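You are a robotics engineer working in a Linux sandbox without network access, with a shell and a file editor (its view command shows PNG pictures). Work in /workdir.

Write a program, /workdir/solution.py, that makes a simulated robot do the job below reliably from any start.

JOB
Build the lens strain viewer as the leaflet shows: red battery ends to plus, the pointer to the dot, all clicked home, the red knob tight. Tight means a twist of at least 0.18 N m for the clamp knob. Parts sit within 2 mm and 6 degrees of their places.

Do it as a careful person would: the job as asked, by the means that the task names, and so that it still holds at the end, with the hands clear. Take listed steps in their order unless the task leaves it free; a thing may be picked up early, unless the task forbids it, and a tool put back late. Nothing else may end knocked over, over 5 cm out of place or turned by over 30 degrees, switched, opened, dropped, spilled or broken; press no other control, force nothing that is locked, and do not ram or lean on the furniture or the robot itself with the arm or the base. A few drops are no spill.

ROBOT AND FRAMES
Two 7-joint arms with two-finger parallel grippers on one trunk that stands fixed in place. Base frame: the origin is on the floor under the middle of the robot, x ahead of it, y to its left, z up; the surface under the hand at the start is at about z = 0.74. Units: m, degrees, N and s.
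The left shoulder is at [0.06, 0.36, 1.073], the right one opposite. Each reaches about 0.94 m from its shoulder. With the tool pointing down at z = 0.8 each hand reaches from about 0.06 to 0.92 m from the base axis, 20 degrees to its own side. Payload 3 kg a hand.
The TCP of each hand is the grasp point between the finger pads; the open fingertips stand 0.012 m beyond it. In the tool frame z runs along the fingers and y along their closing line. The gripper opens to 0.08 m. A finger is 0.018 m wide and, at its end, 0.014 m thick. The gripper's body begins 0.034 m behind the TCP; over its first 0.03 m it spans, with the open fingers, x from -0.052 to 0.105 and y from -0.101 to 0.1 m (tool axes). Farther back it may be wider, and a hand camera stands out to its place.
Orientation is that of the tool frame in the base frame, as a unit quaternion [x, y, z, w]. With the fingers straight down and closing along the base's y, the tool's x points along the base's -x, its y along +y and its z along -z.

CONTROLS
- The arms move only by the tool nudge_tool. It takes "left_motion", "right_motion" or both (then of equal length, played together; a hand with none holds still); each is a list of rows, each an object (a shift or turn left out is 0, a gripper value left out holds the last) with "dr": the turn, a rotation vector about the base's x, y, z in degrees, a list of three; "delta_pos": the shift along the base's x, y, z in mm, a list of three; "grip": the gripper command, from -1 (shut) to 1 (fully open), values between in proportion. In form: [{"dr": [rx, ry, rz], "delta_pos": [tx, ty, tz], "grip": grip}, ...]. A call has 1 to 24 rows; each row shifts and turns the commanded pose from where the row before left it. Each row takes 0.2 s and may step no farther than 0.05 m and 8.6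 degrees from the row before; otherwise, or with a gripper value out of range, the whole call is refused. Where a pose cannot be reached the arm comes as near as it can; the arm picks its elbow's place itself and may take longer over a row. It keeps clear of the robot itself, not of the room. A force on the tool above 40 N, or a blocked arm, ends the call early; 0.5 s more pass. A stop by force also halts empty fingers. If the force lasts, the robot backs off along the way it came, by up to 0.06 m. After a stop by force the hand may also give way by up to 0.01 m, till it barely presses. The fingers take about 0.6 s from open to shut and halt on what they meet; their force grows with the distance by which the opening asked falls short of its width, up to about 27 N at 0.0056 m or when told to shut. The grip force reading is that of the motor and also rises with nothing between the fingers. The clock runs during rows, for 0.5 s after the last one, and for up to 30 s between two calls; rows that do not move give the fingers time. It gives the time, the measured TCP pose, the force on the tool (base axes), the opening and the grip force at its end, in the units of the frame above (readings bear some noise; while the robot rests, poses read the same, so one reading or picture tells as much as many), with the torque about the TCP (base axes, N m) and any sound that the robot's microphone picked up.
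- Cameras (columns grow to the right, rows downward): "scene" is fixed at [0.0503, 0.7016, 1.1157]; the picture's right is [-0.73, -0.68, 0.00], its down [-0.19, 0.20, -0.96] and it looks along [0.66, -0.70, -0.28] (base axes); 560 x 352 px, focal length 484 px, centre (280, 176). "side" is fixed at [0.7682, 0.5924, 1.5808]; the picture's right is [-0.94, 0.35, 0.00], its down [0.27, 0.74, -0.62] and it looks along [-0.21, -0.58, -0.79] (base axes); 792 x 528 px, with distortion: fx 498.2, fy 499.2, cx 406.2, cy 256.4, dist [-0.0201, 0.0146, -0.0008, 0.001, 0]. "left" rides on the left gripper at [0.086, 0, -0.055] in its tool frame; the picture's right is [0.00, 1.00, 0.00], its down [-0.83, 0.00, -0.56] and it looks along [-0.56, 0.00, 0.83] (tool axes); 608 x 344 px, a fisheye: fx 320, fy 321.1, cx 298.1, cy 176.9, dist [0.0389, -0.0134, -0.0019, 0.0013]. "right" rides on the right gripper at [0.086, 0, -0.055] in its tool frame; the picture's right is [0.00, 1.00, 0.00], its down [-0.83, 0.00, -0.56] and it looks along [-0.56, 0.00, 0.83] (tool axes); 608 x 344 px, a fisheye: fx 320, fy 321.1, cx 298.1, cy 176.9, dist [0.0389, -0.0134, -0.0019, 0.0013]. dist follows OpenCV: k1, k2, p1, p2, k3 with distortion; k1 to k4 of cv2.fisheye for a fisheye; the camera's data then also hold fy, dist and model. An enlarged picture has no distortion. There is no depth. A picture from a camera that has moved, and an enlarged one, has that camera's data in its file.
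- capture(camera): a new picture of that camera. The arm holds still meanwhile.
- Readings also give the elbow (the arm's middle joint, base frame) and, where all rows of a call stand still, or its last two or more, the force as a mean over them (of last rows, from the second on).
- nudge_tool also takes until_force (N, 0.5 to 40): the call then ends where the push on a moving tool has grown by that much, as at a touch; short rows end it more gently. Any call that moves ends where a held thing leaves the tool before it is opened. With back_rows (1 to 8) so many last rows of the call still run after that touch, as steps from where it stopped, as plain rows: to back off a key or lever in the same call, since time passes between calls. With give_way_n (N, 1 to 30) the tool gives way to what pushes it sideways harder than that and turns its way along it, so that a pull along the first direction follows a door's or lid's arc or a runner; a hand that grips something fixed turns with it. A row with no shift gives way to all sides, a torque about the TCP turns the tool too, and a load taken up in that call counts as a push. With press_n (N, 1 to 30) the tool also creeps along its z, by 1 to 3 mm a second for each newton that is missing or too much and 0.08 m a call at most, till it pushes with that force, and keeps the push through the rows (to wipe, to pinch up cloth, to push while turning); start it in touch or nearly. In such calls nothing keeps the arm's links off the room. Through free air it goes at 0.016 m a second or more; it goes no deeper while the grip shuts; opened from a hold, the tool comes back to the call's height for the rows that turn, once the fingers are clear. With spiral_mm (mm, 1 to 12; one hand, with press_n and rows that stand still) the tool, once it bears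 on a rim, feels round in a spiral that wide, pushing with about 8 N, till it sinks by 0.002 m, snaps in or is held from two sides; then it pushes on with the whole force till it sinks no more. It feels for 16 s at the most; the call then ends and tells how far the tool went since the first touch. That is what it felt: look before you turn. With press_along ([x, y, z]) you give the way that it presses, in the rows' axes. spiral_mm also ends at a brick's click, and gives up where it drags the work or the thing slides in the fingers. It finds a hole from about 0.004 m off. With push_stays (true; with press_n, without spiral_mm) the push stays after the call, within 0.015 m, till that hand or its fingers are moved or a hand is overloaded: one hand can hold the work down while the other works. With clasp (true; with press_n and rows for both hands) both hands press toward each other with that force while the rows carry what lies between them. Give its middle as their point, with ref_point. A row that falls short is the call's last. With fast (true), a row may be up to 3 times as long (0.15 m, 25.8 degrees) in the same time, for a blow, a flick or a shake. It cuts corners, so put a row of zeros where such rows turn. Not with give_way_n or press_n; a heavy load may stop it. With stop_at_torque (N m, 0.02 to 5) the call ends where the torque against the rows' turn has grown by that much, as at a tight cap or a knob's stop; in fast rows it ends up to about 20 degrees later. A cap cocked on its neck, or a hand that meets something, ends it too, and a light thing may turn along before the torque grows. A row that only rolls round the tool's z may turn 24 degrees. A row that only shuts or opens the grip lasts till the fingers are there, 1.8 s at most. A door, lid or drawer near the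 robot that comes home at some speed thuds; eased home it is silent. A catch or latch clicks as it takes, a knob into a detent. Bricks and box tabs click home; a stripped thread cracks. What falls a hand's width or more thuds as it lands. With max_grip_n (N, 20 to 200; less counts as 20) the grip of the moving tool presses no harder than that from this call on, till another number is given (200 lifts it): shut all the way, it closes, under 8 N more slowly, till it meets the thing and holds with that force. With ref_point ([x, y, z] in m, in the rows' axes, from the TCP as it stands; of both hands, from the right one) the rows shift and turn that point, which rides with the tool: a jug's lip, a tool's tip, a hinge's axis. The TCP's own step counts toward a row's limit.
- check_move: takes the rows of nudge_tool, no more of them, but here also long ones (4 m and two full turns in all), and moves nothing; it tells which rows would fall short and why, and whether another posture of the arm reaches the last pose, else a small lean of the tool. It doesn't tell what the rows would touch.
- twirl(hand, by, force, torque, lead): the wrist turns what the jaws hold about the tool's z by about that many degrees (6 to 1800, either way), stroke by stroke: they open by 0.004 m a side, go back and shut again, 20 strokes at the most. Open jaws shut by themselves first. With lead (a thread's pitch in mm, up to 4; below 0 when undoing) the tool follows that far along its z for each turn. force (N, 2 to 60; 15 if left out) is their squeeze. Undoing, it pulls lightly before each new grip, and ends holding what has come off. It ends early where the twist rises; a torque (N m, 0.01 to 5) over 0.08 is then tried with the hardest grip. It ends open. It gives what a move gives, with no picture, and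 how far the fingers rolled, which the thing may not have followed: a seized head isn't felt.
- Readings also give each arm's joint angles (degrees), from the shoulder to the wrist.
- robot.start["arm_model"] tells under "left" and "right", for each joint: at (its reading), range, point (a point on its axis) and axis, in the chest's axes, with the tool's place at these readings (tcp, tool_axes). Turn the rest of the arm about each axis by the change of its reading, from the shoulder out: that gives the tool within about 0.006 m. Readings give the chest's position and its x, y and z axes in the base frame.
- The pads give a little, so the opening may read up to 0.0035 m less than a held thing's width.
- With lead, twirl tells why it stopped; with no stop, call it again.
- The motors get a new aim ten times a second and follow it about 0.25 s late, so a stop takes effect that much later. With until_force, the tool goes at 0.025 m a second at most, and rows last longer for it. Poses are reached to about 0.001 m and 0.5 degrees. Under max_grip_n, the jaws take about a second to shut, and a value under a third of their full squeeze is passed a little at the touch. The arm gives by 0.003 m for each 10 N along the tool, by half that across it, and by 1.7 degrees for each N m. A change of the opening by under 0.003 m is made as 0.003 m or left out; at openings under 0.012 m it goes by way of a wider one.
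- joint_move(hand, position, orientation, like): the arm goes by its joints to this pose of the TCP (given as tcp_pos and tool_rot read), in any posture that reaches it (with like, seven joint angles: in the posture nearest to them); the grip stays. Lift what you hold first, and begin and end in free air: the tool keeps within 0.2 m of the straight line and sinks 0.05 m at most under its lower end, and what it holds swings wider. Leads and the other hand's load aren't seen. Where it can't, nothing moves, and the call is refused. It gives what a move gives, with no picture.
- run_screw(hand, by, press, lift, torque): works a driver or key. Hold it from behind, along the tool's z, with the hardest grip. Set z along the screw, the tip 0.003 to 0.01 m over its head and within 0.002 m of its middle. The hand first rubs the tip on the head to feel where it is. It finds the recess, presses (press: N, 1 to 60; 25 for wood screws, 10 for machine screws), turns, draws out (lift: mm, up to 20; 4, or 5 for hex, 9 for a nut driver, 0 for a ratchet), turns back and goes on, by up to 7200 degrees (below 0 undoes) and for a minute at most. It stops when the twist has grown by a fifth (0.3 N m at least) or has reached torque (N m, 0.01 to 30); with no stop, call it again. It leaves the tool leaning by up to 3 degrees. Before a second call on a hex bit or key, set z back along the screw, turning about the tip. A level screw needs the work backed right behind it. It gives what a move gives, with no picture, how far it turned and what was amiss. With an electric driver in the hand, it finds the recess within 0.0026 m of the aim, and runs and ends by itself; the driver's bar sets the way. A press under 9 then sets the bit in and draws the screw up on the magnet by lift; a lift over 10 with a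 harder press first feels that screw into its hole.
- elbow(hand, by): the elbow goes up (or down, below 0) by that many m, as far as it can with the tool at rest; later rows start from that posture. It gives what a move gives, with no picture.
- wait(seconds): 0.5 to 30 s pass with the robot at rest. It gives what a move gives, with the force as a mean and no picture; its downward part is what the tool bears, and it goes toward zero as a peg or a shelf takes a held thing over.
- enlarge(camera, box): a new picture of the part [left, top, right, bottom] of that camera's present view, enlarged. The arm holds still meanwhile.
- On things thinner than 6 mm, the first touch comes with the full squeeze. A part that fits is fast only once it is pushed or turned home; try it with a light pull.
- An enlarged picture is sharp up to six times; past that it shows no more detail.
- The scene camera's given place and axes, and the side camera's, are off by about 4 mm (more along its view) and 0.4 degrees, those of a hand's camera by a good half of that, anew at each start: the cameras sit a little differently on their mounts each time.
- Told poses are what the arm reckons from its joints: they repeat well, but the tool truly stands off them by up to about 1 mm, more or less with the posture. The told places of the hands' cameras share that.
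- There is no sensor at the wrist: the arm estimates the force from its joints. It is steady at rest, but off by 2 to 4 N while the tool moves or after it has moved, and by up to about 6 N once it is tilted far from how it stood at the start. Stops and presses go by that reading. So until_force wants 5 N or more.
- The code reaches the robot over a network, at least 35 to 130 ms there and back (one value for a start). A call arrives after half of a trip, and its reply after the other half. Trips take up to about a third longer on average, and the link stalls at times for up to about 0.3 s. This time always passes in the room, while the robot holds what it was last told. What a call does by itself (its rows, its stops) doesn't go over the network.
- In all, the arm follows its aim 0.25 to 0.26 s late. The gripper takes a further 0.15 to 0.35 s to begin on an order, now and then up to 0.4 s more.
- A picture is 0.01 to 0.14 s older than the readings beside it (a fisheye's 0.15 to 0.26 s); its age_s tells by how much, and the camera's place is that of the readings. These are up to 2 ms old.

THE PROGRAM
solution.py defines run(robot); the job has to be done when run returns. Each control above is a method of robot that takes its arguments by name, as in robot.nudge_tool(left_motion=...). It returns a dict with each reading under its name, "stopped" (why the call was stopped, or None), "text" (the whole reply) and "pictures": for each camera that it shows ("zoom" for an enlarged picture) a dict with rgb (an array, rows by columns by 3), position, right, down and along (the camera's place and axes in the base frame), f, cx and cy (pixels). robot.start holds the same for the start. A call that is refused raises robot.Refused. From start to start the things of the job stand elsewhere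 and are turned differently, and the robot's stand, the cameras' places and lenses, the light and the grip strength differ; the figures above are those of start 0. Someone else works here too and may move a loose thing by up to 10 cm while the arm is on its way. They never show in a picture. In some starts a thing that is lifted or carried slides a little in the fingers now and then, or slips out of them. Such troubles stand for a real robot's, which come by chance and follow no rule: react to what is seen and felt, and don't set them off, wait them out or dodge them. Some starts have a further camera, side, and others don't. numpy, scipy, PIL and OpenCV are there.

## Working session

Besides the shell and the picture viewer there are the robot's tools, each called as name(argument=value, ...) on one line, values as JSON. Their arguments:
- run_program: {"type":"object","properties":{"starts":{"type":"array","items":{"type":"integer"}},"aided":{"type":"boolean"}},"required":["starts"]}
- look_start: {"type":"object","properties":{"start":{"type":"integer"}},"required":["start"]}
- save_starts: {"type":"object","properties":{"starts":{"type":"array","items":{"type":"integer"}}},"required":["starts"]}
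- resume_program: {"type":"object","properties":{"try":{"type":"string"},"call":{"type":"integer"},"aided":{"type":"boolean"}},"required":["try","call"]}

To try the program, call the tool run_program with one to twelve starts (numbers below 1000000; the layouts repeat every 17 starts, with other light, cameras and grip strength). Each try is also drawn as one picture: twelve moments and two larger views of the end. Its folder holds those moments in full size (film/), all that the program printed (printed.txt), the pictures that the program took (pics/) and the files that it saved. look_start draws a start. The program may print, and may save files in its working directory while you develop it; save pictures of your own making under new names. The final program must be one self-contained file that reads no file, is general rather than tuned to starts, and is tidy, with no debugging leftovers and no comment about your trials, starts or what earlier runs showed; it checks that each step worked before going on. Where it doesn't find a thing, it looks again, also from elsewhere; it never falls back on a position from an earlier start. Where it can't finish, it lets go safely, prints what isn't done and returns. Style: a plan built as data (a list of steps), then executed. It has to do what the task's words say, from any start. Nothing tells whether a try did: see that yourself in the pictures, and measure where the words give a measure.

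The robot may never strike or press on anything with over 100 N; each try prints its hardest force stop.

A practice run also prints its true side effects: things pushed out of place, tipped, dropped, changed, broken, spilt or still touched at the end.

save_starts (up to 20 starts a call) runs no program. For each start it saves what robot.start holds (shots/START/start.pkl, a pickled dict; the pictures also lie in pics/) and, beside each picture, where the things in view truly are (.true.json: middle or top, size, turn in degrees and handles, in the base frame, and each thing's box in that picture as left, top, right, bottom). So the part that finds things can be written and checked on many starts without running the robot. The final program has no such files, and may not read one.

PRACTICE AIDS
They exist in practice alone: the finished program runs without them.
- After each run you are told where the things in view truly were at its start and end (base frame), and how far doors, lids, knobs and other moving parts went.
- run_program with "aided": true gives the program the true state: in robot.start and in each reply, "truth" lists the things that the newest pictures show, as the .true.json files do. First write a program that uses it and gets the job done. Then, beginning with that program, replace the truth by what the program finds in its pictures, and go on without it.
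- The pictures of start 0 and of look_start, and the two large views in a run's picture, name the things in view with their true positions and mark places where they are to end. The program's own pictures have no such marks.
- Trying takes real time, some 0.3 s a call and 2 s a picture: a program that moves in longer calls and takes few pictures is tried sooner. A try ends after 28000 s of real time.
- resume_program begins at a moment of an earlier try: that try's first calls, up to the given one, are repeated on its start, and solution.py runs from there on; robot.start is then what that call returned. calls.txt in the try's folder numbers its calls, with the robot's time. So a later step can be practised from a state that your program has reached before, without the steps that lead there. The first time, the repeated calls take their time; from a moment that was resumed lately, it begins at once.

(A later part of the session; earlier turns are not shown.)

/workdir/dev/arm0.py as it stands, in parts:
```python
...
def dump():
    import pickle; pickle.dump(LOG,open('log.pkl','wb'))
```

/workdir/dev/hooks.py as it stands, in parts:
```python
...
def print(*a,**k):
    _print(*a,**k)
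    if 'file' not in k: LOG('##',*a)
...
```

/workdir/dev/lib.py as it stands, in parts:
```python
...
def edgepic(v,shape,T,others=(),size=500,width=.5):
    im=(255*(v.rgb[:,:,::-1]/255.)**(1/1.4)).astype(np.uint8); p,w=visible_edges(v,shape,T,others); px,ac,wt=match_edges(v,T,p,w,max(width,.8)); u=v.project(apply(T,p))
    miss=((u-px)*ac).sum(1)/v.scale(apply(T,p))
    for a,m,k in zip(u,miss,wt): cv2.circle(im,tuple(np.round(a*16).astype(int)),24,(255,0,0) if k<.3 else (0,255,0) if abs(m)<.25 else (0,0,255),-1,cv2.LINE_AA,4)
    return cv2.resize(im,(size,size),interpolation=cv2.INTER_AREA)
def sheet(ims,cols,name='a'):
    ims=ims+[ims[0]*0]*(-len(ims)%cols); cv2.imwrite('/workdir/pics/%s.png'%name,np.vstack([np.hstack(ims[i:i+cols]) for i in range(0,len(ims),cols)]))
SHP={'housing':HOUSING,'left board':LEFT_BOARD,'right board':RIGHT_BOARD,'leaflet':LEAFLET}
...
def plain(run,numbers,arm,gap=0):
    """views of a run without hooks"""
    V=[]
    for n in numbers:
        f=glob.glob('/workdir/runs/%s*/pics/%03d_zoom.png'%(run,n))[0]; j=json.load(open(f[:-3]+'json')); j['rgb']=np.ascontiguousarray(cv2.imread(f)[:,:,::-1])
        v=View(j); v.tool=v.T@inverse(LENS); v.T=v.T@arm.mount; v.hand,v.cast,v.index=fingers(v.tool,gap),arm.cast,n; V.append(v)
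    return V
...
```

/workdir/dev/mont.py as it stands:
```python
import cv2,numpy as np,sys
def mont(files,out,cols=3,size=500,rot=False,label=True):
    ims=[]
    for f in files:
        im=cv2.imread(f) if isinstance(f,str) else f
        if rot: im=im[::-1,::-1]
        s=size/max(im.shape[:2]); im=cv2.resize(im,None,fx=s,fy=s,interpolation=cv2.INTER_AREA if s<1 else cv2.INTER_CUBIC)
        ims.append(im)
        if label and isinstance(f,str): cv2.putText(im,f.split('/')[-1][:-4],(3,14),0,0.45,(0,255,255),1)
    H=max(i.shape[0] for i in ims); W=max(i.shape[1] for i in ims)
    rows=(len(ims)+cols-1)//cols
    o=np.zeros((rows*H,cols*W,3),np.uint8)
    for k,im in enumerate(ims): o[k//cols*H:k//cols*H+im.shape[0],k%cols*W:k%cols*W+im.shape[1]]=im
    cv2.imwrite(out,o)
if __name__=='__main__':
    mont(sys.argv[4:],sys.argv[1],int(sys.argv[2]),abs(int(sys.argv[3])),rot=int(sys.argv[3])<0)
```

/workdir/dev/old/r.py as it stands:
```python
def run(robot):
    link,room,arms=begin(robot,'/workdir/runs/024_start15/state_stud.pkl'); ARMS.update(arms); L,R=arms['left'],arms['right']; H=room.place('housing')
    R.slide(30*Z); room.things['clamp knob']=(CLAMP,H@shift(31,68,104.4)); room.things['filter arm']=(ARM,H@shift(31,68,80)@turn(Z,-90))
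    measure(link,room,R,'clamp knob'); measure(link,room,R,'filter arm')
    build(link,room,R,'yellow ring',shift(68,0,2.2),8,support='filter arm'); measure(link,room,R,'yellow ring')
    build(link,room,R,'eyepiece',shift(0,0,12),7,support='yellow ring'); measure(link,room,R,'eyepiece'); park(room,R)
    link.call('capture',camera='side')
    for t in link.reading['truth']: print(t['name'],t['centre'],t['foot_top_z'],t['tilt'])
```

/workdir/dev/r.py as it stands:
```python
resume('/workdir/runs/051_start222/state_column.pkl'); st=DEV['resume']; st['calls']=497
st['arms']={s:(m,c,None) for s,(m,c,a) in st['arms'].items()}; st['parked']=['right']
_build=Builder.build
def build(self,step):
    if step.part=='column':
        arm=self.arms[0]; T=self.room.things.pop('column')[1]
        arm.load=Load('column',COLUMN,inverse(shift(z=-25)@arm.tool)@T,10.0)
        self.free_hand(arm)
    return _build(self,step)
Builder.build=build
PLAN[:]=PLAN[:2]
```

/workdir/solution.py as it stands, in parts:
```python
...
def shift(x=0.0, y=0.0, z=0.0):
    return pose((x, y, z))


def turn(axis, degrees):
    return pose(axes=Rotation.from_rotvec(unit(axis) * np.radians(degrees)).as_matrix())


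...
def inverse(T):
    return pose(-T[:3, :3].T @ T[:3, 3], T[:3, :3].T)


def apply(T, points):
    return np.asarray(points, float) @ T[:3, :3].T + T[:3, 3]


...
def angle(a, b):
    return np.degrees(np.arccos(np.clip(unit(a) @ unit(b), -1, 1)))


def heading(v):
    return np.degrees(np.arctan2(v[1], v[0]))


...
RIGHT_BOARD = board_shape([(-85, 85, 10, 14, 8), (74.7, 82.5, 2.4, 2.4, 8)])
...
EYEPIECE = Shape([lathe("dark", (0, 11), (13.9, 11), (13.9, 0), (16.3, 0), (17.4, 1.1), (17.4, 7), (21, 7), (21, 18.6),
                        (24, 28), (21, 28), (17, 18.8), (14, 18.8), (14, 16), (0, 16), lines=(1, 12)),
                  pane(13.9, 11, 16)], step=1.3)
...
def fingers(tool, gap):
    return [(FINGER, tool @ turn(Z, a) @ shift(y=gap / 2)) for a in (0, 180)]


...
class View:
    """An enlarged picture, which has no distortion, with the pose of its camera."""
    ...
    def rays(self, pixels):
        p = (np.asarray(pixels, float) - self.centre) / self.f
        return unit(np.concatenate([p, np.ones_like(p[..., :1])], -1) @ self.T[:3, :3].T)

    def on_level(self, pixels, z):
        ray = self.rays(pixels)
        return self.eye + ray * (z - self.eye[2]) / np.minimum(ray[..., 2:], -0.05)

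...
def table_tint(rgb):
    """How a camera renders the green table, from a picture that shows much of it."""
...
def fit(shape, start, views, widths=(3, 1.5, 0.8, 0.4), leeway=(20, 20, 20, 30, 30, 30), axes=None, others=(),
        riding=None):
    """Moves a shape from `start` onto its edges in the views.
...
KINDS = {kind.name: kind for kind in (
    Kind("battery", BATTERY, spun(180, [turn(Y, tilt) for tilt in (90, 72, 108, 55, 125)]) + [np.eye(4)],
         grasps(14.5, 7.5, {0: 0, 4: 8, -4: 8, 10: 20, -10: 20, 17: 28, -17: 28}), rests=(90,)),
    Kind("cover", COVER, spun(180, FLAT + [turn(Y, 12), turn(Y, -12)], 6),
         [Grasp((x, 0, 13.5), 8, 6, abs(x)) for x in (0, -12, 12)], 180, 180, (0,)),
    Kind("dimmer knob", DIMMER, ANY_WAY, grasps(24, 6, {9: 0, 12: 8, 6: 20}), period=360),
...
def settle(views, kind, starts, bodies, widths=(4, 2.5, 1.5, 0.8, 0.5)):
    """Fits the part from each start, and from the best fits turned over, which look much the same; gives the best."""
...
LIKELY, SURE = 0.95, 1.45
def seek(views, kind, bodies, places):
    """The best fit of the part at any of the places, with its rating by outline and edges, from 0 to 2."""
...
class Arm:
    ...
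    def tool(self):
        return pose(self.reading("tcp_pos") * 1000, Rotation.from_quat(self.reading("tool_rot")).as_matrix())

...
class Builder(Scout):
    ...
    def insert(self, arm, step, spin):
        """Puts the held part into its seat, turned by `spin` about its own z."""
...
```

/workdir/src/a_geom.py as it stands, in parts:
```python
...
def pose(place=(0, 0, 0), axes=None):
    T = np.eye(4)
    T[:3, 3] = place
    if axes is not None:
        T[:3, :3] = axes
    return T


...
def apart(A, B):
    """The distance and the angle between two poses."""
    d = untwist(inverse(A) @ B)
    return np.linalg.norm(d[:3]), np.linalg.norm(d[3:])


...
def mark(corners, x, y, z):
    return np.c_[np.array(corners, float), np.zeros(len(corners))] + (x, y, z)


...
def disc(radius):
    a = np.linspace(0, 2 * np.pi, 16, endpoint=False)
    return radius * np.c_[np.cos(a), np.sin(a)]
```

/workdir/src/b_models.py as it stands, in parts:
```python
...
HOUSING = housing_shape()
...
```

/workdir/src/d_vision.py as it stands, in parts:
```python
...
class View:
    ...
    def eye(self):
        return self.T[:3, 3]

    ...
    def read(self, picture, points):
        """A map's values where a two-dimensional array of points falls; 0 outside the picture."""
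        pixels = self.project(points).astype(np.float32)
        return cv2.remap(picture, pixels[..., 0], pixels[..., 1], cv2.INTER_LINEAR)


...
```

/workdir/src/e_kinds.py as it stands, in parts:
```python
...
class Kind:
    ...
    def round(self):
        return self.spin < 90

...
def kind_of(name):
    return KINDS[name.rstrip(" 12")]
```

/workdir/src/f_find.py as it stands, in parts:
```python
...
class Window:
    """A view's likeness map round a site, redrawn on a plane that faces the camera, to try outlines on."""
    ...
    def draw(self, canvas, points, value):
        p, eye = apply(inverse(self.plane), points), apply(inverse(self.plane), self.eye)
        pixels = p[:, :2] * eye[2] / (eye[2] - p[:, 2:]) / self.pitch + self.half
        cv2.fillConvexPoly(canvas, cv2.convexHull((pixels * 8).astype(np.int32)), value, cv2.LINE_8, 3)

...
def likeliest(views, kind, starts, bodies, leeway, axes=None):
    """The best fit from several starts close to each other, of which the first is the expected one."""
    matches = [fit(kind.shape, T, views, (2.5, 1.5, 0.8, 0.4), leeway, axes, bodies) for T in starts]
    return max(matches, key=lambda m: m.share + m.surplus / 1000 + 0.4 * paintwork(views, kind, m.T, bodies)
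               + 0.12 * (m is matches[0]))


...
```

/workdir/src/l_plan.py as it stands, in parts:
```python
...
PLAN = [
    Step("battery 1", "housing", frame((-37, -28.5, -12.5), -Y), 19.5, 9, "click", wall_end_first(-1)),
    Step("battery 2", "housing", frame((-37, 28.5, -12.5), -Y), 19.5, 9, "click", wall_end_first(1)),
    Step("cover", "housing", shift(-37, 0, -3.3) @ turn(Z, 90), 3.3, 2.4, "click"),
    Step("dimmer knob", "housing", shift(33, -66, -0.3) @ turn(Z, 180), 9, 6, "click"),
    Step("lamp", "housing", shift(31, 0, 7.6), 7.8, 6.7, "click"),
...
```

```bash
cd /workdir && cat dev/lib.py | head -60; cat > /tmp/e1.py <<'E'
import json,numpy as np,sys,cv2
sys.path.insert(0,'/workdir')
import solution as S
np.set_printoptions(suppress=True,precision=2,linewidth=150)
def load(run,n,gap=80,cast=None):
    j=json.load(open(f'/workdir/runs/{run}/pics/{n:03d}_zoom.json'))
    j['rgb']=cv2.imread(f'/workdir/runs/{run}/pics/{n:03d}_zoom.png')[...,::-1].copy()
    v=S.View(j); v.tool=v.T@S.inverse(S.LENS); v.hand=S.fingers(v.tool,gap); v.cast=cast
    return v
if __name__=='__main__':
  R='062_start260'
  cast=S.table_tint(load(R,675).rgb)
  V={n:load(R,n,cast=cast) for n in (698,708,711,714,717,723,733,736,740,753,768)}
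  for n,v in V.items():
    c=np.array(v.rgb.shape[1::-1])/2
    print(n,'tcp',v.tool[:3,3],'z',v.tool[:3,2],'ray',v.rays(c),v.on_level(c,766))
E
python /tmp/e1.py; P=runs/062_start260/pics; python dev/mont.py pics/a.png 3 400 $P/{698,708,711,714,717,723}_zoom.png
```

```text
import glob,pickle,sys
sys.path.insert(0,'/workdir/dev')
from mont import mont
from tools import ortho
for _f in sorted(glob.glob('/workdir/src/[a-y]_*.py')):
    exec(compile(open(_f).read(),_f,'exec'))
np.set_printoptions(precision=2,suppress=True,linewidth=200)
def overlay(view,items,zoom=1,others=(),gain=1.3):
    im=(255*(view.rgb[:,:,::-1]/255.)**(1/gain)).astype(np.uint8)
    im=cv2.resize(im,None,fx=zoom,fy=zoom,interpolation=cv2.INTER_CUBIC)
    for shape,T in items:
        p,w=visible_edges(view,shape,T,others)
        for u in (view.project(apply(T,p))+0.5)*zoom-0.5: cv2.circle(im,tuple(np.round(u*16).astype(int)),12,(255,0,255),-1,cv2.LINE_AA,4)
    return im
def rect(view,T,ur,vr,res,grid=10,gain=1.3):
    pic=dict(rgb=view.rgb,position=view.eye/1000,right=view.T[:3,0],down=view.T[:3,1],along=view.T[:3,2],f=view.f,cx=view.centre[0]+.5,cy=view.centre[1]+.5)
    return ortho(pic,T[:3,3]/1000,T[:3,0],T[:3,1],np.array(ur)/1000,np.array(vr)/1000,res/1000,grid/1000,gain)
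def load(run):
    run=glob.glob('/workdir/runs/%s*'%run)[0] if not run.startswith('/') else run
    E=[]
    with open(run+'/log.pkl','rb') as f:
        while True:
            try: E.append(pickle.load(f))
            except EOFError: break
    pics=sorted(glob.glob(run+'/pics/*_zoom.png'),key=lambda p:int(p.split('/')[-1].split('_')[0]))[-len(E):]
    V=[]
    for i,(e,p) in enumerate(zip(E,pics)):
        v=View.__new__(View); v.__dict__.update(e); v.rgb=np.ascontiguousarray(cv2.imread(p)[:,:,::-1]); v.blurred={}; v.maps=None; v.hand=fingers(v.tool,v.gap); v.file=p; v.index=i
        V.append(v)
    for v in V:
        if getattr(v,'cast',None) is None: v.cast=table_tint([u for u in V if u.side==v.side][0].rgb)
    return V

import json
def truths(s):
    """all things of layout s (start positions), name -> list of dicts"""
    out={}
    def add(t):
        L=out.setdefault(t['name'],[])
        if all(np.linalg.norm(np.subtract(t['centre'],u['centre']))>0.005 for u in L): L.append(t)
    for f in glob.glob(f'/workdir/shots/{s%17}/pics/*.true.json'):
        j=json.load(open(f))
        for t in (j if isinstance(j,list) else j['things']): add(t)
    return out
def tpose(t,shape):
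    """pose from a truth entry, for upright things"""
    c=np.array(t['centre'])*1000; n=t['name']
    if shape is BATTERY: return frame(c,turn(Z,t['yaw'])[:3,0],Z)
    if shape is HOUSING: return shift(c[0],c[1],778)
    if 'board' in n: return shift(c[0],c[1],752)@turn(Z,t['yaw']+90)
    if 'leaflet' in n: return shift(c[0],c[1],740)@turn(Z,t['yaw']+90)@shift(-96.5)
    return shift(*c)@turn(Z,t['yaw'])@shift(*-shape.middle)@shift(z=3.9*(shape is LAMP))
SH={'battery':BATTERY,'battery cover':COVER,'dimmer knob':DIMMER,'lamp module':LAMP,'diffuser cup':CUP,'teal filter ring':TEAL,'square column':COLUMN,'filter arm':ARM,'clamp knob':CLAMP,'yellow filter ring':YELLOW,'eyepiece':EYEPIECE,
'viewer housing':HOUSING,'left strain viewer parts board':LEFT_BOARD,'right strain viewer parts board':RIGHT_BOARD,'strain viewer leaflet':LEAFLET}
def edgepic(v,shape,T,others=(),size=500,width=.5):
    im=(255*(v.rgb[:,:,::-1]/255.)**(1/1.4)).astype(np.uint8); p,w=visible_edges(v,shape,T,others); px,ac,wt=match_edges(v,T,p,w,max(width,.8)); u=v.project(apply(T,p))
    miss=((u-px)*ac).sum(1)/v.scale(apply(T,p))
    for a,m,k in zip(u,miss,wt): cv2.circle(im,tuple(np.round(a*16).astype(int)),24,(255,0,0) if k<.3 else (0,255,0) if abs(m)<.25 else (0,0,255),-1,cv2.LINE_AA,4)
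    return cv2.resize(im,(size,size),interpolation=cv2.INTER_AREA)
def sheet(ims,cols,name='a'):
698 tcp [ 571.9  -179.85  803.37] z [-0.28 -0.29 -0.91] ray [ 0.36  0.38 -0.85] [ 584.28 -165.25  766.  ]
708 tcp [ 557.75 -192.58  871.58] z [-0.  0. -1.] ray [ 0.43  0.37 -0.83] [ 575.29 -176.53  766.  ]
711 tcp [ 586.43 -187.87  871.95] z [ 0.  0. -1.] ray [-0.53  0.19 -0.83] [ 563.73 -180.76  766.  ]
714 tcp [ 577.34 -220.51  864.84] z [-0.04  0.24 -0.97] ray [-0.14  0.73 -0.67] [ 567.49 -171.49  766.  ]
717 tcp [ 567.59 -165.28  871.61] z [-0.  0. -1.] ray [ 0.1  -0.55 -0.83] [ 572.74 -188.72  766.  ]
723 tcp [ 545.06 -210.48  817.58] z [ 0.39  0.73 -0.57] ray [ 0.03  0.04 -1.  ] [ 551.65 -201.66  766.  ]
733 tcp [608.52  56.05 969.06] z [ 0.  0. -1.] ray [ 0.07  0.23 -0.97] [565.92  56.1  766.  ]
736 tcp [608.55  56.33 921.28] z [ 0.  0. -1.] ray [ 0.55  0.56 -0.62] [732.9  186.11 766.  ]
740 tcp [604.09  52.14 916.25] z [ 0.3   0.31 -0.91] ray [ 0.68  0.71 -0.2 ] [1076.15  548.01  766.  ]
753 tcp [602.73  50.21 916.68] z [ 0.3   0.31 -0.9 ] ray [ 0.68  0.71 -0.2 ] [1087.93  559.03  766.  ]
768 tcp [604.53  52.84 929.96] z [ 0.29  0.31 -0.91] ray [ 0.61  0.64 -0.47] [762.48 220.73 766.  ]
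```

View /workdir/pics/a.png

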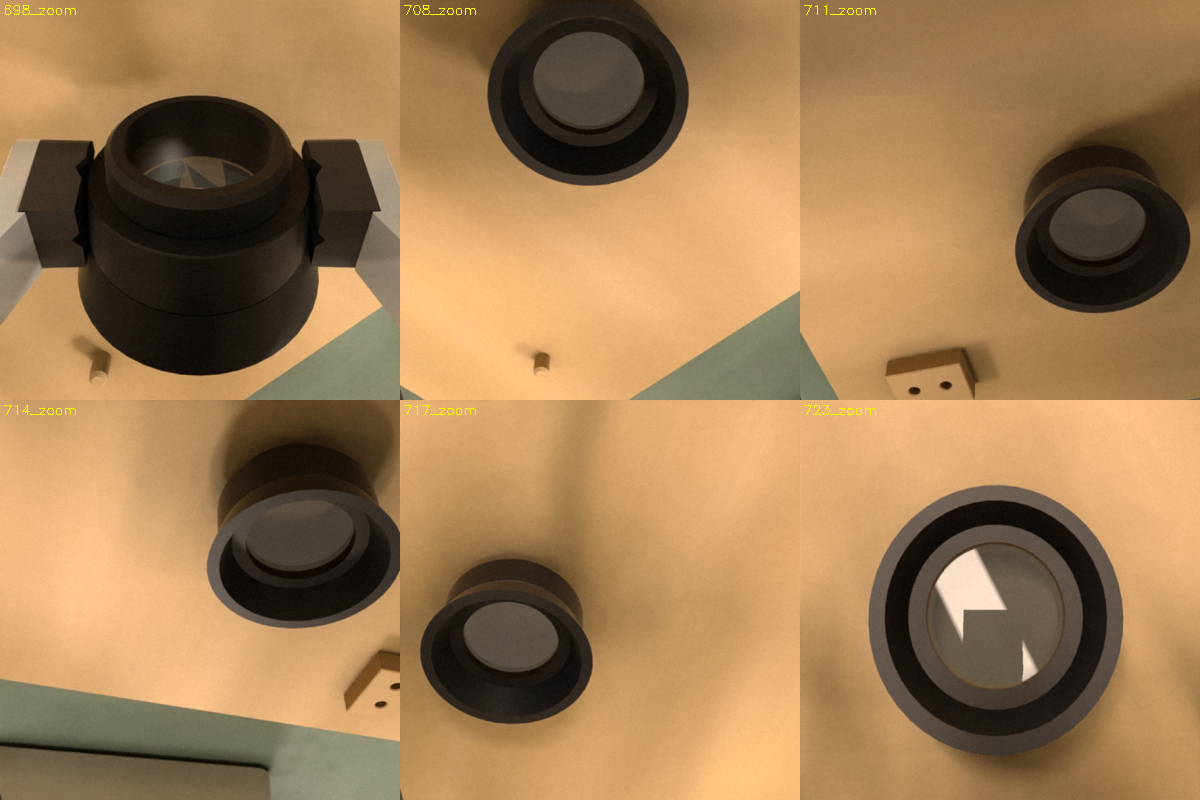

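```bash
cd /workdir && cat > /tmp/e2.py <<'E'
import sys; sys.path.insert(0,'/tmp')
from e1 import *
from solution import *
R='062_start260'
cast=S.table_tint(load(R,675).rgb)
V={n:load(R,n,cast=cast,gap=60) for n in (698,708,711,714,717,723,733,736,740,753,768)}
kind=KINDS['eyepiece']
board=(RIGHT_BOARD,shift(568,-219,752)@turn(Z,-6))
bodies=[board]
def d(m): return f'share {m.share:.2f} surplus {m.surplus:.0f} mid {apply(m.T,kind.shape.middle)} tilt {angle(m.T[:3,2],Z):.0f} hd {heading(m.T[:3,2]):.0f}'
views=[V[n] for n in (708,711,714,717)]
true=fit(EYEPIECE,shift(551.6,-201.7,752),views,(4,2.5,1.5,.8,.5),(6,6,6,12,12,12))
print('true',d(true))
for k in (2,3,4): print(k,d(fit(EYEPIECE,true.T,views[:k],(1.5,.8,.5),(6,6,6,12,12,12))))
# record: lying
for tilt in (66,72,80):
  axis=turn(Z,45)@turn(Y,tilt)
  rec=shift(570,-180,775)@axis@shift(*-kind.shape.middle)
  point=apply(rec,kind.shape.middle)
  for k in (2,3,4):
    m=settle(views[:k],kind,[rec],bodies); print(tilt,k,'settle',d(m))
    if m.share<.8:
        r,o=seek(views[:k],kind,bodies,[point]); print('    seek',r,o and d(o))
        m=o if r>LIKELY and o.surplus>m.surplus else m
    rec=m.T
E
python /tmp/e2.py
```

```text
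true share 0.67 surplus 445 mid [ 548.28 -204.01  766.56] tilt 2 hd -163
2 share 0.75 surplus 302 mid [ 548.03 -204.18  765.97] tilt 2 hd -146
3 share 0.72 surplus 411 mid [ 548.12 -204.06  766.46] tilt 2 hd -179
4 share 0.68 surplus 470 mid [ 548.25 -204.02  766.52] tilt 2 hd -162
66 2 settle share 0.27 surplus -274 mid [ 574.73 -179.35  772.86] tilt 73 hd 43
    seek 1.1039375066757202 share 0.58 surplus 95 mid [ 553.91 -196.88  765.99] tilt 60 hd -127
66 3 settle share 0.56 surplus 123 mid [ 553.38 -196.93  765.18] tilt 59 hd -127
    seek 1.0317388772964478 share 0.58 surplus 141 mid [ 552.8  -196.71  764.1 ] tilt 59 hd -130
66 4 settle share 0.61 surplus 253 mid [ 551.29 -199.53  768.82] tilt 55 hd -127
    seek 1.0757141709327698 share 0.57 surplus 159 mid [ 548.74 -201.31  777.27] tilt 131 hd -107
72 2 settle share 0.28 surplus -250 mid [ 571.32 -179.63  774.14] tilt 79 hd 45
    seek 1.1039375066757202 share 0.58 surplus 95 mid [ 553.91 -196.88  765.99] tilt 60 hd -127
72 3 settle share 0.56 surplus 123 mid [ 553.38 -196.93  765.18] tilt 59 hd -127
    seek 1.0317388772964478 share 0.58 surplus 141 mid [ 552.8  -196.71  764.1 ] tilt 59 hd -130
72 4 settle share 0.61 surplus 253 mid [ 551.29 -199.53  768.82] tilt 55 hd -127
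    seek 1.0757141709327698 share 0.57 surplus 159 mid [ 548.74 -201.31  777.27] tilt 131 hd -107
80 2 settle share 0.30 surplus -232 mid [ 569.72 -178.73  773.1 ] tilt 84 hd 48
    seek 1.1039375066757202 share 0.58 surplus 95 mid [ 553.91 -196.88  765.99] tilt 60 hd -127
80 3 settle share 0.56 surplus 123 mid [ 553.38 -196.93  765.18] tilt 59 hd -127
    seek 1.0317388772964478 share 0.58 surplus 141 mid [ 552.8  -196.71  764.1 ] tilt 59 hd -130
80 4 settle share 0.61 surplus 253 mid [ 551.29 -199.53  768.82] tilt 55 hd -127
    seek 1.0757141709327698 share 0.57 surplus 159 mid [ 548.74 -201.31  777.27] tilt 131 hd -107
```

```bash
cd /workdir && cat dev/hooks.py; cat dev/mk.sh; cat dev/ti.py; sed -n 60,90p dev/lib.py; ls runs/*/log.pkl | wc -l; ls runs/*/log.pkl | sed 's/runs.//;s/.log.pkl//' | tr '\n' ' '; df -h /workdir | tail -1
```

```text
# ---- dev hooks (not in the final program)
import pickle, os, time, sys
np.set_printoptions(precision=1,suppress=True,linewidth=220)
DEV=dict(calls=0,looks=0,tag='',b=None,start=None,resume=None,t0=time.time())
NM={'battery':'battery','cover':'battery cover','dimmer knob':'dimmer knob','lamp':'lamp module','diffuser cup':'diffuser cup','teal ring':'teal filter ring','column':'square column','filter arm':'filter arm','clamp knob':'clamp knob','yellow ring':'yellow filter ring','eyepiece':'eyepiece'}
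_LOGF=open('log.txt','w')
def LOG(*a): print('[%d %.0f]'%(DEV['calls'],DEV['b'].link.reading['clock'] if DEV['b'] else 0),*a,file=_LOGF,flush=True)
_print=print
def print(*a,**k):
    _print(*a,**k)
    if 'file' not in k: LOG('##',*a)
def vs_truth(name,T):
    kind=kind_of(name); c=apply(T,kind.shape.middle-[0,0,3.9*(kind.shape is LAMP)]); L=[t for t in DEV['b'].link.reading.get('truth') or [] if t['name']==NM[kind.name]]
    s='at %s tilt %.0f yaw %.0f'%(c.round(),angle(T[:3,2],Z),heading(T[:3,0]))
    if not L: return s
    t=min(L,key=lambda t:np.linalg.norm(np.array(t['centre'])*1000-c)); return s+' | err %s true tilt %s yaw %.0f'%((c-np.array(t['centre'])*1000).round(1),t['tilt'],t['yaw'])
_look=Arm.look
def _logged_look(self,point,radius):
    v=_look(self,point,radius); DEV['calls']+=1; b=DEV['b']
    e=dict(tag=DEV['tag']+':'+sys._getframe(1).f_code.co_name,side=self.side,T=v.T,tool=v.tool,gap=self.gap,f=v.f,centre=v.centre,mount=self.mount,point=np.array(point),radius=radius,call=DEV['calls'],cast=v.cast,
           clock=self.link.reading['clock'],truth=self.link.reading.get('truth'),joints=self.joints,load=self.load and (self.load.name,self.load.T),things={n:T for n,(s,T) in b.room.things.items()},area=b.room.area)
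    with open('log.pkl','ab') as f: pickle.dump(e,f)
    v.index=DEV['looks']; DEV['looks']+=1
    return v
Arm.look=_logged_look
_call=Link.call
def _logged_call(self,name,**k):
    try: r=_call(self,name,**k)
    finally: DEV['calls']+=1
    odd=[l for l in r['text'].split('\n') if 'leant' in l or l.startswith('heard') or (l.startswith('stopped') and 'as much as was asked' not in l)]
    if odd or name=='twirl' or 'spiral_mm' in k: LOG('    !',name,[l for l in r['text'].split('\n') if not l.startswith(('left','right','chest','clock','truth','stops so'))],*([np.array(r[k['hand']+'_tcp_pos'])*1000,r[k['hand']+'_moment']] if name=='twirl' else []))
    return r
Link.call=_logged_call
_fit=fit
def fit(shape,start,views,*a,**k):
    m=_fit(shape,start,views,*a,**k); f=sys._getframe(1); who=f.f_code.co_name
    if who=='<genexpr>': who=f.f_back.f_code.co_name
    if who in('pick','sight_support','fit_housing'):
        LOG('    fit',who,'#'+','.join(str(v.index) for v in views),'%.2f'%m.share,np.r_[apply(m.T,shape.middle)-apply(start,shape.middle),untwist(m.T@inverse(start))[3:]])
    return m
_fit_about=fit_about
def fit_about(shape,start,views,*a,**k):
    m=_fit_about(shape,start,views,*a,**k); who=sys._getframe(1).f_code.co_name
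    if who in('sight_support','fit_housing'): LOG('    fit',who,'#'+','.join(str(v.index) for v in views),'%.2f'%m.share,np.r_[apply(m.T,shape.middle)-apply(start,shape.middle),untwist(m.T@inverse(start))[3:]])
    return m
_likeliest=likeliest
def likeliest(views,kind,starts,*a,**k):
    m=_likeliest(views,kind,starts,*a,**k); c=kind.shape.middle
    LOG('    fit',sys._getframe(1).f_code.co_name,'#'+','.join(str(v.index) for v in views),'%.2f'%m.share,np.r_[apply(m.T,c)-apply(starts[0],c),untwist(m.T@inverse(starts[0]))[3:]])
    return m
def wrapm(cls,name,after=None,before=None):
    f=getattr(cls,name)
    def g(self,*a,**k):
        if before: before(self,*a,**k)
        t=time.process_time(); r=f(self,*a,**k)
        if after: after(self,r,time.process_time()-t,*a,**k)
        return r
    setattr(cls,name,g)
def _init(self,r,t,robot):
    DEV['b']=self
    if DEV['resume']:
        st=DEV['resume']; SHP={'housing':HOUSING,'left board':LEFT_BOARD,'right board':RIGHT_BOARD,'leaflet':LEAFLET}
        self.room.things={n:(SHP.get(n) or kind_of(n).shape,T) for n,T in st['things'].items()}; self.room.area=st['area']; self.room.built=list(st['built']); DEV['calls']=st['calls']
        for a in self.arms:
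            a.mount,a.cast,a.aim=st['arms'][a.side]; a.aim=a.tool if a.aim is None else a.aim; self.calibrated.add(a)
            if a.side in st['parked']: self.parked.add(a)
def _pre_init(self,robot):
    if DEV['resume']:
        for k in('arm_model','pictures'): robot.start[k]=DEV['resume']['start'][k]
    DEV['start']=dict(robot.start)
wrapm(Builder,'__init__',_init,_pre_init)
def _save(self,step):
    DEV['tag']=step.part; LOG('=====',step.part,'real %.0f'%(time.time()-DEV['t0']))
    pickle.dump(dict(things={n:T for n,(s,T) in self.room.things.items()},area=self.room.area,built=self.room.built,calls=DEV['calls'],parked=[a.side for a in self.parked],
        arms={a.side:(a.mount,a.cast,a.aim) for a in self.arms},start=DEV['start']),open('state_%s.pkl'%step.part.replace(' ','_'),'wb'))
wrapm(Builder,'fetch',before=_save)
wrapm(Scout,'calibrate',lambda s,r,t,arm,v:LOG('  calibrate',arm.side,r,untwist(arm.mount),untwist(s.room.place('housing'))))
wrapm(Scout,'spot',lambda s,r,t,name,v,h,*a:LOG('  spot',name,h,'#%d..'%v[0].index,'%.0fs'%t,'rating %.2f'%r,vs_truth(name,s.room.place(name)) if name in s.room.things else 'MISSING'))
wrapm(Scout,'inspect',lambda s,r,t,name:LOG('  inspect',name,r and '#'+','.join(str(v.index) for v in r),'%.0fs'%t,vs_truth(name,s.room.place(name)) if r else 'MISSING'))
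wrapm(Builder,'choose',lambda s,r,t,step,m:LOG('  choose',type(r[0]).__name__,r[0].arm.side,'%.0fs price %.0f play %.0f tilt %.0f>%.0f'%(t,r[1].price,r[1].opening-r[1].width,angle((s.room.place(r[0].name)@r[1].grip)[:3,2],-Z),angle((r[1].goal@r[1].grip)[:3,2],-Z)),'goal',r[1].goal[:3,3].round(),'tilt %.0f'%angle(r[1].goal[:3,2],Z)))
wrapm(Builder,'pick',lambda s,r,t,e,h,v:LOG('  picked gap %.1f/%.1f'%(e.arm.gap,h.width)))
wrapm(Builder,'lower',lambda s,r,t,arm,step,goal,feeling:LOG('  lower',r,'height %.1f'%s.height(arm,goal),'off',((arm.tool@arm.load.T)[:2,3]-goal[:2,3]),arm.reading('force')))
_press=Arm.press
def _logged_press(self,enough):
    F=[]; z=self.tool[:3,3]
    def e(): F.append(self.reading('force')); return enough()
    r=_press(self,e); F=np.array(F); LOG('  push',r,'steps %d'%(len(F)-2),'moved',self.tool[:3,3]-z,'max',F[np.abs(F).argmax(0),range(3)]); return r
Arm.press=_logged_press
wrapm(Builder,'confirm',lambda s,r,t,arm,step,goal:LOG('  confirmed',vs_truth(step.part,s.room.place(step.part))))
def resume(path):
    """dev/r.py calls this; then resume_program at the call number that the state holds"""
    DEV['resume']=st=pickle.load(open(path,'rb')); PLAN[:]=[s for s in PLAN if s.part not in st['built']]
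def resume_at(run,part,view,calls):
    """as resume, with the things of a logged view"""
    resume('/workdir/runs/%s/state_%s.pkl'%(run,part)); st=DEV['resume']; f=open('/workdir/runs/%s/log.pkl'%run,'rb')
    for _ in range(view+1): e=pickle.load(f)
    st['things']=e['things']; st['calls']=calls
    st['arms']={s:(m,c,None if s==e['side'] else a) for s,(m,c,a) in st['arms'].items()}
#!/bin/bash
cd /workdir; cat src/[a-y]_*.py dev/hooks.py "$@" > solution.py
"""replays logged close inspections: python ti.py PART RUNGLOB..."""
from lib import *
import re,time
NM={'battery':'battery','cover':'battery cover','dimmer knob':'dimmer knob','lamp':'lamp module','diffuser cup':'diffuser cup','teal ring':'teal filter ring','column':'square column','filter arm':'filter arm','clamp knob':'clamp knob','yellow ring':'yellow filter ring','eyepiece':'eyepiece'}
name=sys.argv[1]
for g in sys.argv[2:]:
  for d in sorted(glob.glob('/workdir/runs/'+g+'*')):
    L=re.findall(r'inspect %s #([\d,]+)'%name,open(d+'/log.txt').read())
    if not L: continue
    V=load(d)
    for l in L:
        vs=[V[int(k)] for k in l.split(',')][:2]; kind=kind_of(name)
        bodies=[(SHP.get(m) or kind_of(m).shape,P) for m,P in vs[0].things.items() if m!=name]; T=vs[0].things[name]
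        t0=time.time(); m=settle(vs,kind,[T],bodies)
        if m.share<.8: m=max(m,seek(vs,kind,bodies,[apply(T,kind.shape.middle)])[1] or m,key=lambda m:m.surplus)
        c=apply(m.T,kind.shape.middle-[0,0,3.9*(kind.shape is LAMP)]); tr=[t for t in vs[-1].truth if t['name']==NM[kind.name]]
        t=min(tr,key=lambda t:np.linalg.norm(np.array(t['centre'])*1000-c)) if tr else None
        print(d[-11:],l,'%.2f paint %.2f %.0fs'%(m.share,paintwork(vs,kind,m.T,bodies),time.time()-t0),t and ((c-np.array(t['centre'])*1000).round(1),round(angle(m.T[:3,2],Z)),t['tilt']))
def sheet(ims,cols,name='a'):
    ims=ims+[ims[0]*0]*(-len(ims)%cols); cv2.imwrite('/workdir/pics/%s.png'%name,np.vstack([np.hstack(ims[i:i+cols]) for i in range(0,len(ims),cols)]))
SHP={'housing':HOUSING,'left board':LEFT_BOARD,'right board':RIGHT_BOARD,'leaflet':LEAFLET}
def offline(run,part,things=None):
    """a Builder without a robot, from a saved state"""
    st=pickle.load(open(glob.glob('/workdir/runs/%s*/state_%s.pkl'%(run,part.replace(' ','_')))[0],'rb'))
    class R: start=st['start']
    b=Builder(R); b.room.things={n:(SHP.get(n) or kind_of(n).shape,T) for n,T in (things or st['things']).items()}; b.room.area=st['area']; b.room.built=list(st['built'])
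    return b
STEP={s.part:s for s in PLAN}
def put(b,v,load=None):
    """puts the offline builder's arm where it was at a view"""
    arm=b.arms[v.side=='right']; r=b.link.reading=dict(b.link.reading); arm.aim=v.tool
    r[v.side+'_joint angles']=v.joints; r[v.side+'_finger_gap']=v.gap/1000; r[v.side+'_tcp_pos']=v.tool[:3,3]/1000; r[v.side+'_tool_rot']=Rotation.from_matrix(v.tool[:3,:3]).as_quat()
    return arm
def plain(run,numbers,arm,gap=0):
    """views of a run without hooks"""
    V=[]
    for n in numbers:
        f=glob.glob('/workdir/runs/%s*/pics/%03d_zoom.png'%(run,n))[0]; j=json.load(open(f[:-3]+'json')); j['rgb']=np.ascontiguousarray(cv2.imread(f)[:,:,::-1])
        v=View(j); v.tool=v.T@inverse(LENS); v.T=v.T@arm.mount; v.hand,v.cast,v.index=fingers(v.tool,gap),arm.cast,n; V.append(v)
    return V
def restore(b,run,part):
    st=pickle.load(open(glob.glob('/workdir/runs/%s*/state_%s.pkl'%(run,part.replace(' ','_')))[0],'rb'))
    for a in b.arms: a.mount,a.cast,_=st['arms'][a.side]
86
006_start0 006_start13 009_start8 010_start2 011_start2 012_start17 012_start18 012_start19 012_start20 012_start21 012_start22 012_start23 012_start24 012_start25 013_start13 015_start15 016_start15 017_start15 018_start15 019_start15 020_start15 024_start15 025_start15 028_start15 029_start15 030_start34 030_start36 030_start47 030_start48 033_start51 033_start52 033_start53 033_start54 033_start64 033_start65 034_start71 034_start72 034_start73 034_start74 034_start75 034_start76 035_start68 035_start71 035_start76 035_start77 035_start78 035_start79 035_start80 035_start84 036_start86 036_start88 036_start90 036_start95 036_start98 037_start103 037_start105 037_start107 037_start110 037_start112 037_start115 038_start112 039_start119 039_start121 039_start123 039_start125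 039_start128 039_start130 042_start201 043_start201 045_start211 046_start140 046_start141 046_start142 046_start143 046_start144 046_start145 047_start140 047_start141 047_start144 051_start222 052_start222 055_start229 056_start212 056_start229 056_start88 056_start98 /dev/vda        252G   12G   71G  14% /
```

```bash
cd /workdir && cp -r src dev/old/src_062 && cat > dev/sil1.py <<'E'
"""collects confirm / sight_load / inspect cases from logged runs, with fits"""
from lib import *
import re
from multiprocessing import Pool
def measures(views,kind,T,bodies):
    site=apply(T,kind.shape.middle); good=bad=tot=0
    for view in views:
        w=Window(view,kind,bodies,site,1); body=np.zeros((2*w.half+1,)*2,np.float32)
        for colour,piece in kind.shape.pieces:
            if colour: w.draw(body,apply(T,piece),1)
        body=cv2.blur(body,(2,2),anchor=(0,0))*cv2.blur(body,(2,2))
        t=2*body-cv2.dilate(body,np.ones((7,7),np.uint8))
        for x,z,r in kind.hollows:
            m=apply(T,(x,0,z))
            if ((w.eye-m)@T[:3,2]>0)==(z>0): w.draw(t,apply(T,mark(disc(r),x,0,z)),0)
        p=w.like[w.slack:-w.slack,w.slack:-w.slack]*t
        good+=np.maximum(p,0).sum(); bad+=np.maximum(-p,0).sum(); tot+=np.abs(t).sum()
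    return good/tot,bad/tot
def bodies_of(v,name): return [(SHP.get(m) or kind_of(m).shape,P) for m,P in v.things.items() if m!=name]
def one(d):
    out=[]; txt=open(d+'/log.txt').read()
    if 'fit sight_load' not in txt and 'fit sits' not in txt: return out
    V=load(d)
    for v in V:
        name,who=v.tag.split(':')
        if not name: continue
        kind=kind_of(name); b=bodies_of(v,name)
        if who=='confirm' and name in v.things:
            m=likeliest([v],kind,[v.things[name]],b,(2,2,2,3,3,3))
        elif who=='sight_load' and v.load:
            slips=[shift(x,0,z+6)@turn(Y,a)@shift(z=-6) for x,z,a in product((0,),(0,4),(0,-12,12))]
            m=likeliest([v],kind,[v.tool@s@v.load[1] for s in slips],b,(2,0.4,2,0.7,5,1),v.tool)
        else: continue
        out.append((d[-12:],v.index,who,kind.name,m.share,*measures([v],kind,m.T,b),m.T))
        v.blurred={}; v.maps=None
    return out
if __name__=='__main__':
    D=[d for d in sorted(glob.glob('/workdir/runs/0[34]*')) if '035'<=d.split('/')[-1][:3]<='047' and glob.glob(d+'/log.pkl') and d.split('/')[-1][:3] not in('038','043','045')]
    with Pool(2) as p: R=sum(p.map(one,D,1),[])
    pickle.dump(R,open('/workdir/dev/sil1.pkl','wb'))
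    for who in('confirm','sight_load'):
        for k in KINDS:
            A=np.array([r[4:7] for r in R if r[2]==who and r[3]==k])
            if len(A): print(who,k.ljust(13),len(A),'share',np.quantile(A[:,0],(0,.1,.5)),'good',np.quantile(A[:,1],(0,.1,.5)),'bad',np.quantile(A[:,2],(.5,.9,1)).round(3))
E
cd dev && time OMP_NUM_THREADS=1 OPENBLAS_NUM_THREADS=1 python sil1.py
```

```text
confirm battery       70 share [0.33 0.88 0.98] good [0.15 0.47 0.52] bad [0.1  0.14 0.17]
confirm cover         33 share [0.9  0.94 0.98] good [0.69 0.72 0.73] bad [0. 0. 0.]
confirm dimmer knob   32 share [0.97 1.   1.  ] good [0.27 0.57 0.74] bad [0.06 0.14 0.53]
confirm lamp          32 share [1. 1. 1.] good [0.46 0.81 0.84] bad [0.01 0.01 0.32]
confirm diffuser cup  30 share [0.93 0.95 0.97] good [0.07 0.09 0.12] bad [0. 0. 0.]
confirm teal ring     30 share [0.98 0.99 0.99] good [0.43 0.45 0.49] bad [0.   0.   0.01]
confirm column        29 share [0.82 0.86 0.9 ] good [0.   0.   0.22] bad [0.   0.18 0.22]
confirm filter arm    27 share [0.62 0.67 0.75] good [0.45 0.48 0.56] bad [0.   0.   0.02]
confirm clamp knob    27 share [0.94 0.94 0.95] good [0.26 0.28 0.49] bad [0.04 0.25 0.34]
confirm yellow ring   27 share [0.97 1.   1.  ] good [0.42 0.53 0.67] bad [0.01 0.01 0.01]
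confirm eyepiece      27 share [0.61 0.97 0.99] good [0.05 0.12 0.33] bad [0.   0.   0.02]
sight_load battery       114 share [0.21 0.97 1.  ] good [0.16 0.35 0.5 ] bad [0.01 0.05 0.21]
sight_load cover         84 share [0.07 0.71 0.81] good [0.3  0.62 0.66] bad [0.   0.01 0.47]
sight_load dimmer knob   57 share [0.91 1.   1.  ] good [0.   0.12 0.41] bad [0.14 0.28 0.47]
sight_load lamp          85 share [0.23 0.95 1.  ] good [0.12 0.51 0.7 ] bad [0.   0.02 0.19]
sight_load diffuser cup  34 share [0.86 0.92 0.96] good [0.11 0.14 0.21] bad [0.   0.   0.23]
sight_load teal ring     30 share [0.99 0.99 1.  ] good [0.57 0.59 0.66] bad [0.01 0.01 0.02]
sight_load column        31 share [0.31 0.73 0.85] good [0.04 0.05 0.21] bad [0.01 0.14 0.24]
sight_load filter arm    60 share [0.26 0.29 0.73] good [0.27 0.32 0.5 ] bad [0.04 0.34 0.39]
sight_load clamp knob    36 share [0.88 0.9  0.94] good [0.   0.08 0.76] bad [0.   0.   0.04]
sight_load yellow ring   30 share [0.9  0.91 0.99] good [0.28 0.42 0.54] bad [0.   0.01 0.01]
sight_load eyepiece      32 share [0.62 0.72 0.97] good [0.01 0.06 0.25] bad [0.02 0.11 0.27]
real	3m8.477s
user	5m10.497s
sys	0m11.101s
```

```bash
cd /workdir/dev && cat > sil2.py <<'E'
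from sil1 import *
sys.path.insert(0,'/tmp')
import e1
R=pickle.load(open('sil1.pkl','rb'))
for r in R:
    if r[2]=='confirm' and r[4]<.85 and r[3]!='filter arm': print(r[:4],np.round(r[4:7],2))
for k in KINDS:
    print(k,np.sort([r[4] for r in R if r[2]=='sight_load' and r[3]==k])[:22])
run='062_start260'
class A: mount=np.eye(4); cast=table_tint(e1.load(run,675).rgb)
kind=KINDS['eyepiece']
H=shift(578,56,778); things={'housing':(HOUSING,H)}
for s in PLAN: things[s.part]=(kind_of(s.part).shape,things[s.on][1]@s.seat)
goal=things.pop('eyepiece')[1]; b=list(things.values())
v,=plain(run,[768],A,62)
m=likeliest([v],kind,[goal],b,(2,2,2,3,3,3)); print('confirm',m.share,m.surplus,apart(m.T,goal),measures([v],kind,m.T,b))
ims=[edgepic(v,EYEPIECE,m.T,b)]
r,o=seek([v],kind,b,[apply(goal,kind.shape.middle)]); print('seek',r,o and (o.share,o.surplus,apart(o.T,goal)))
load=inverse(pose((0,0,30.5),turn(Y,180)[:3,:3]))
for v in plain(run,[736,740,753],A,44):
    slips=[shift(x,0,z+6)@turn(Y,a)@shift(z=-6) for x,z,a in product((0,-5,5),(0,-3,4,8),(0,-12,12,-24,24))]
    m=likeliest([v],kind,[v.tool@s@load for s in slips],b,(2,0.4,2,0.7,5,1),v.tool)
    print('load',m.share,m.surplus,apart(inverse(v.tool)@m.T,load),measures([v],kind,m.T,b)); load=inverse(v.tool)@m.T
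    ims.append(edgepic(v,EYEPIECE,m.T,b))
sheet(ims,2)
E
python sil2.py
```

```text
('/035_start76', 27, 'confirm', 'battery') [0.33 0.15 0.07]
('/035_start76', 76, 'confirm', 'battery') [0.8  0.74 0.05]
('/035_start77', 31, 'confirm', 'battery') [0.83 0.41 0.  ]
('/035_start77', 87, 'confirm', 'column') [0.82 0.42 0.  ]
('/036_start88', 28, 'confirm', 'battery') [0.83 0.54 0.06]
('/036_start98', 26, 'confirm', 'battery') [0.7  0.7  0.12]
('046_start140', 113, 'confirm', 'column') [0.84 0.27 0.  ]
('047_start140', 108, 'confirm', 'column') [0.84 0.27 0.  ]
('047_start141', 193, 'confirm', 'eyepiece') [0.61 0.33 0.02]
battery [0.21 0.34 0.38 0.49 0.66 0.74 0.76 0.82 0.85 0.92 0.97 0.97 0.98 0.98 0.98 0.98 0.98 0.98 0.98 0.99 0.99 0.99]
cover [0.07 0.25 0.39 0.63 0.67 0.7  0.71 0.71 0.71 0.71 0.72 0.72 0.72 0.72 0.73 0.74 0.74 0.74 0.75 0.75 0.75 0.76]
dimmer knob [0.91 0.94 0.95 0.99 1.   1.   1.   1.   1.   1.   1.   1.   1.   1.   1.   1.   1.   1.   1.   1.   1.   1.  ]
lamp [0.23 0.83 0.87 0.88 0.88 0.92 0.93 0.94 0.94 0.95 0.95 0.95 0.95 0.96 0.96 0.96 0.96 0.96 0.97 0.97 0.98 0.98]
diffuser cup [0.86 0.88 0.92 0.92 0.92 0.92 0.93 0.94 0.94 0.95 0.96 0.96 0.96 0.96 0.96 0.96 0.96 0.96 0.96 0.96 0.97 0.97]
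teal ring [0.99 0.99 0.99 0.99 0.99 0.99 1.   1.   1.   1.   1.   1.   1.   1.   1.   1.   1.   1.   1.   1.   1.   1.  ]
column [0.31 0.7  0.71 0.73 0.74 0.74 0.75 0.77 0.81 0.83 0.83 0.84 0.84 0.85 0.85 0.85 0.86 0.86 0.86 0.87 0.87 0.87]
filter arm [0.26 0.27 0.28 0.28 0.29 0.29 0.29 0.3  0.3  0.3  0.31 0.31 0.32 0.33 0.33 0.38 0.4  0.42 0.46 0.48 0.49 0.49]
clamp knob [0.88 0.88 0.9  0.9  0.91 0.91 0.91 0.91 0.91 0.92 0.92 0.92 0.93 0.93 0.93 0.93 0.93 0.94 0.94 0.95 0.95 0.95]
yellow ring [0.9  0.9  0.91 0.91 0.96 0.97 0.97 0.98 0.99 0.99 0.99 0.99 0.99 0.99 0.99 0.99 0.99 0.99 0.99 0.99 0.99 0.99]
eyepiece [0.62 0.68 0.68 0.72 0.74 0.95 0.95 0.95 0.96 0.96 0.96 0.96 0.96 0.97 0.97 0.97 0.97 0.97 0.97 0.97 0.97 0.98]
confirm 0.70270526 110.15003 (np.float64(0.46977143075506955), np.float64(1.5509331931458263)) (np.float32(0.2398727), np.float32(0.15300968))
seek 1.294129103422165 (np.float32(0.97418106), np.float32(320.5464), (np.float64(36.10137673948057), np.float64(113.66999651620986)))
load 0.7599138 154.75267 (np.float64(0.6557092937087111), np.float64(0.03497888405317396)) (np.float32(0.26672593), np.float32(0.16836779))
load 0.85555995 184.89117 (np.float64(7.521744494742723), np.float64(24.325450744681202)) (np.float32(0.392375), np.float32(0.25236133))
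load 0.8378682 176.56993 (np.float64(0.21697461271665014), np.float64(0.47284440498583263)) (np.float32(0.39391118), np.float32(0.23806867))
```

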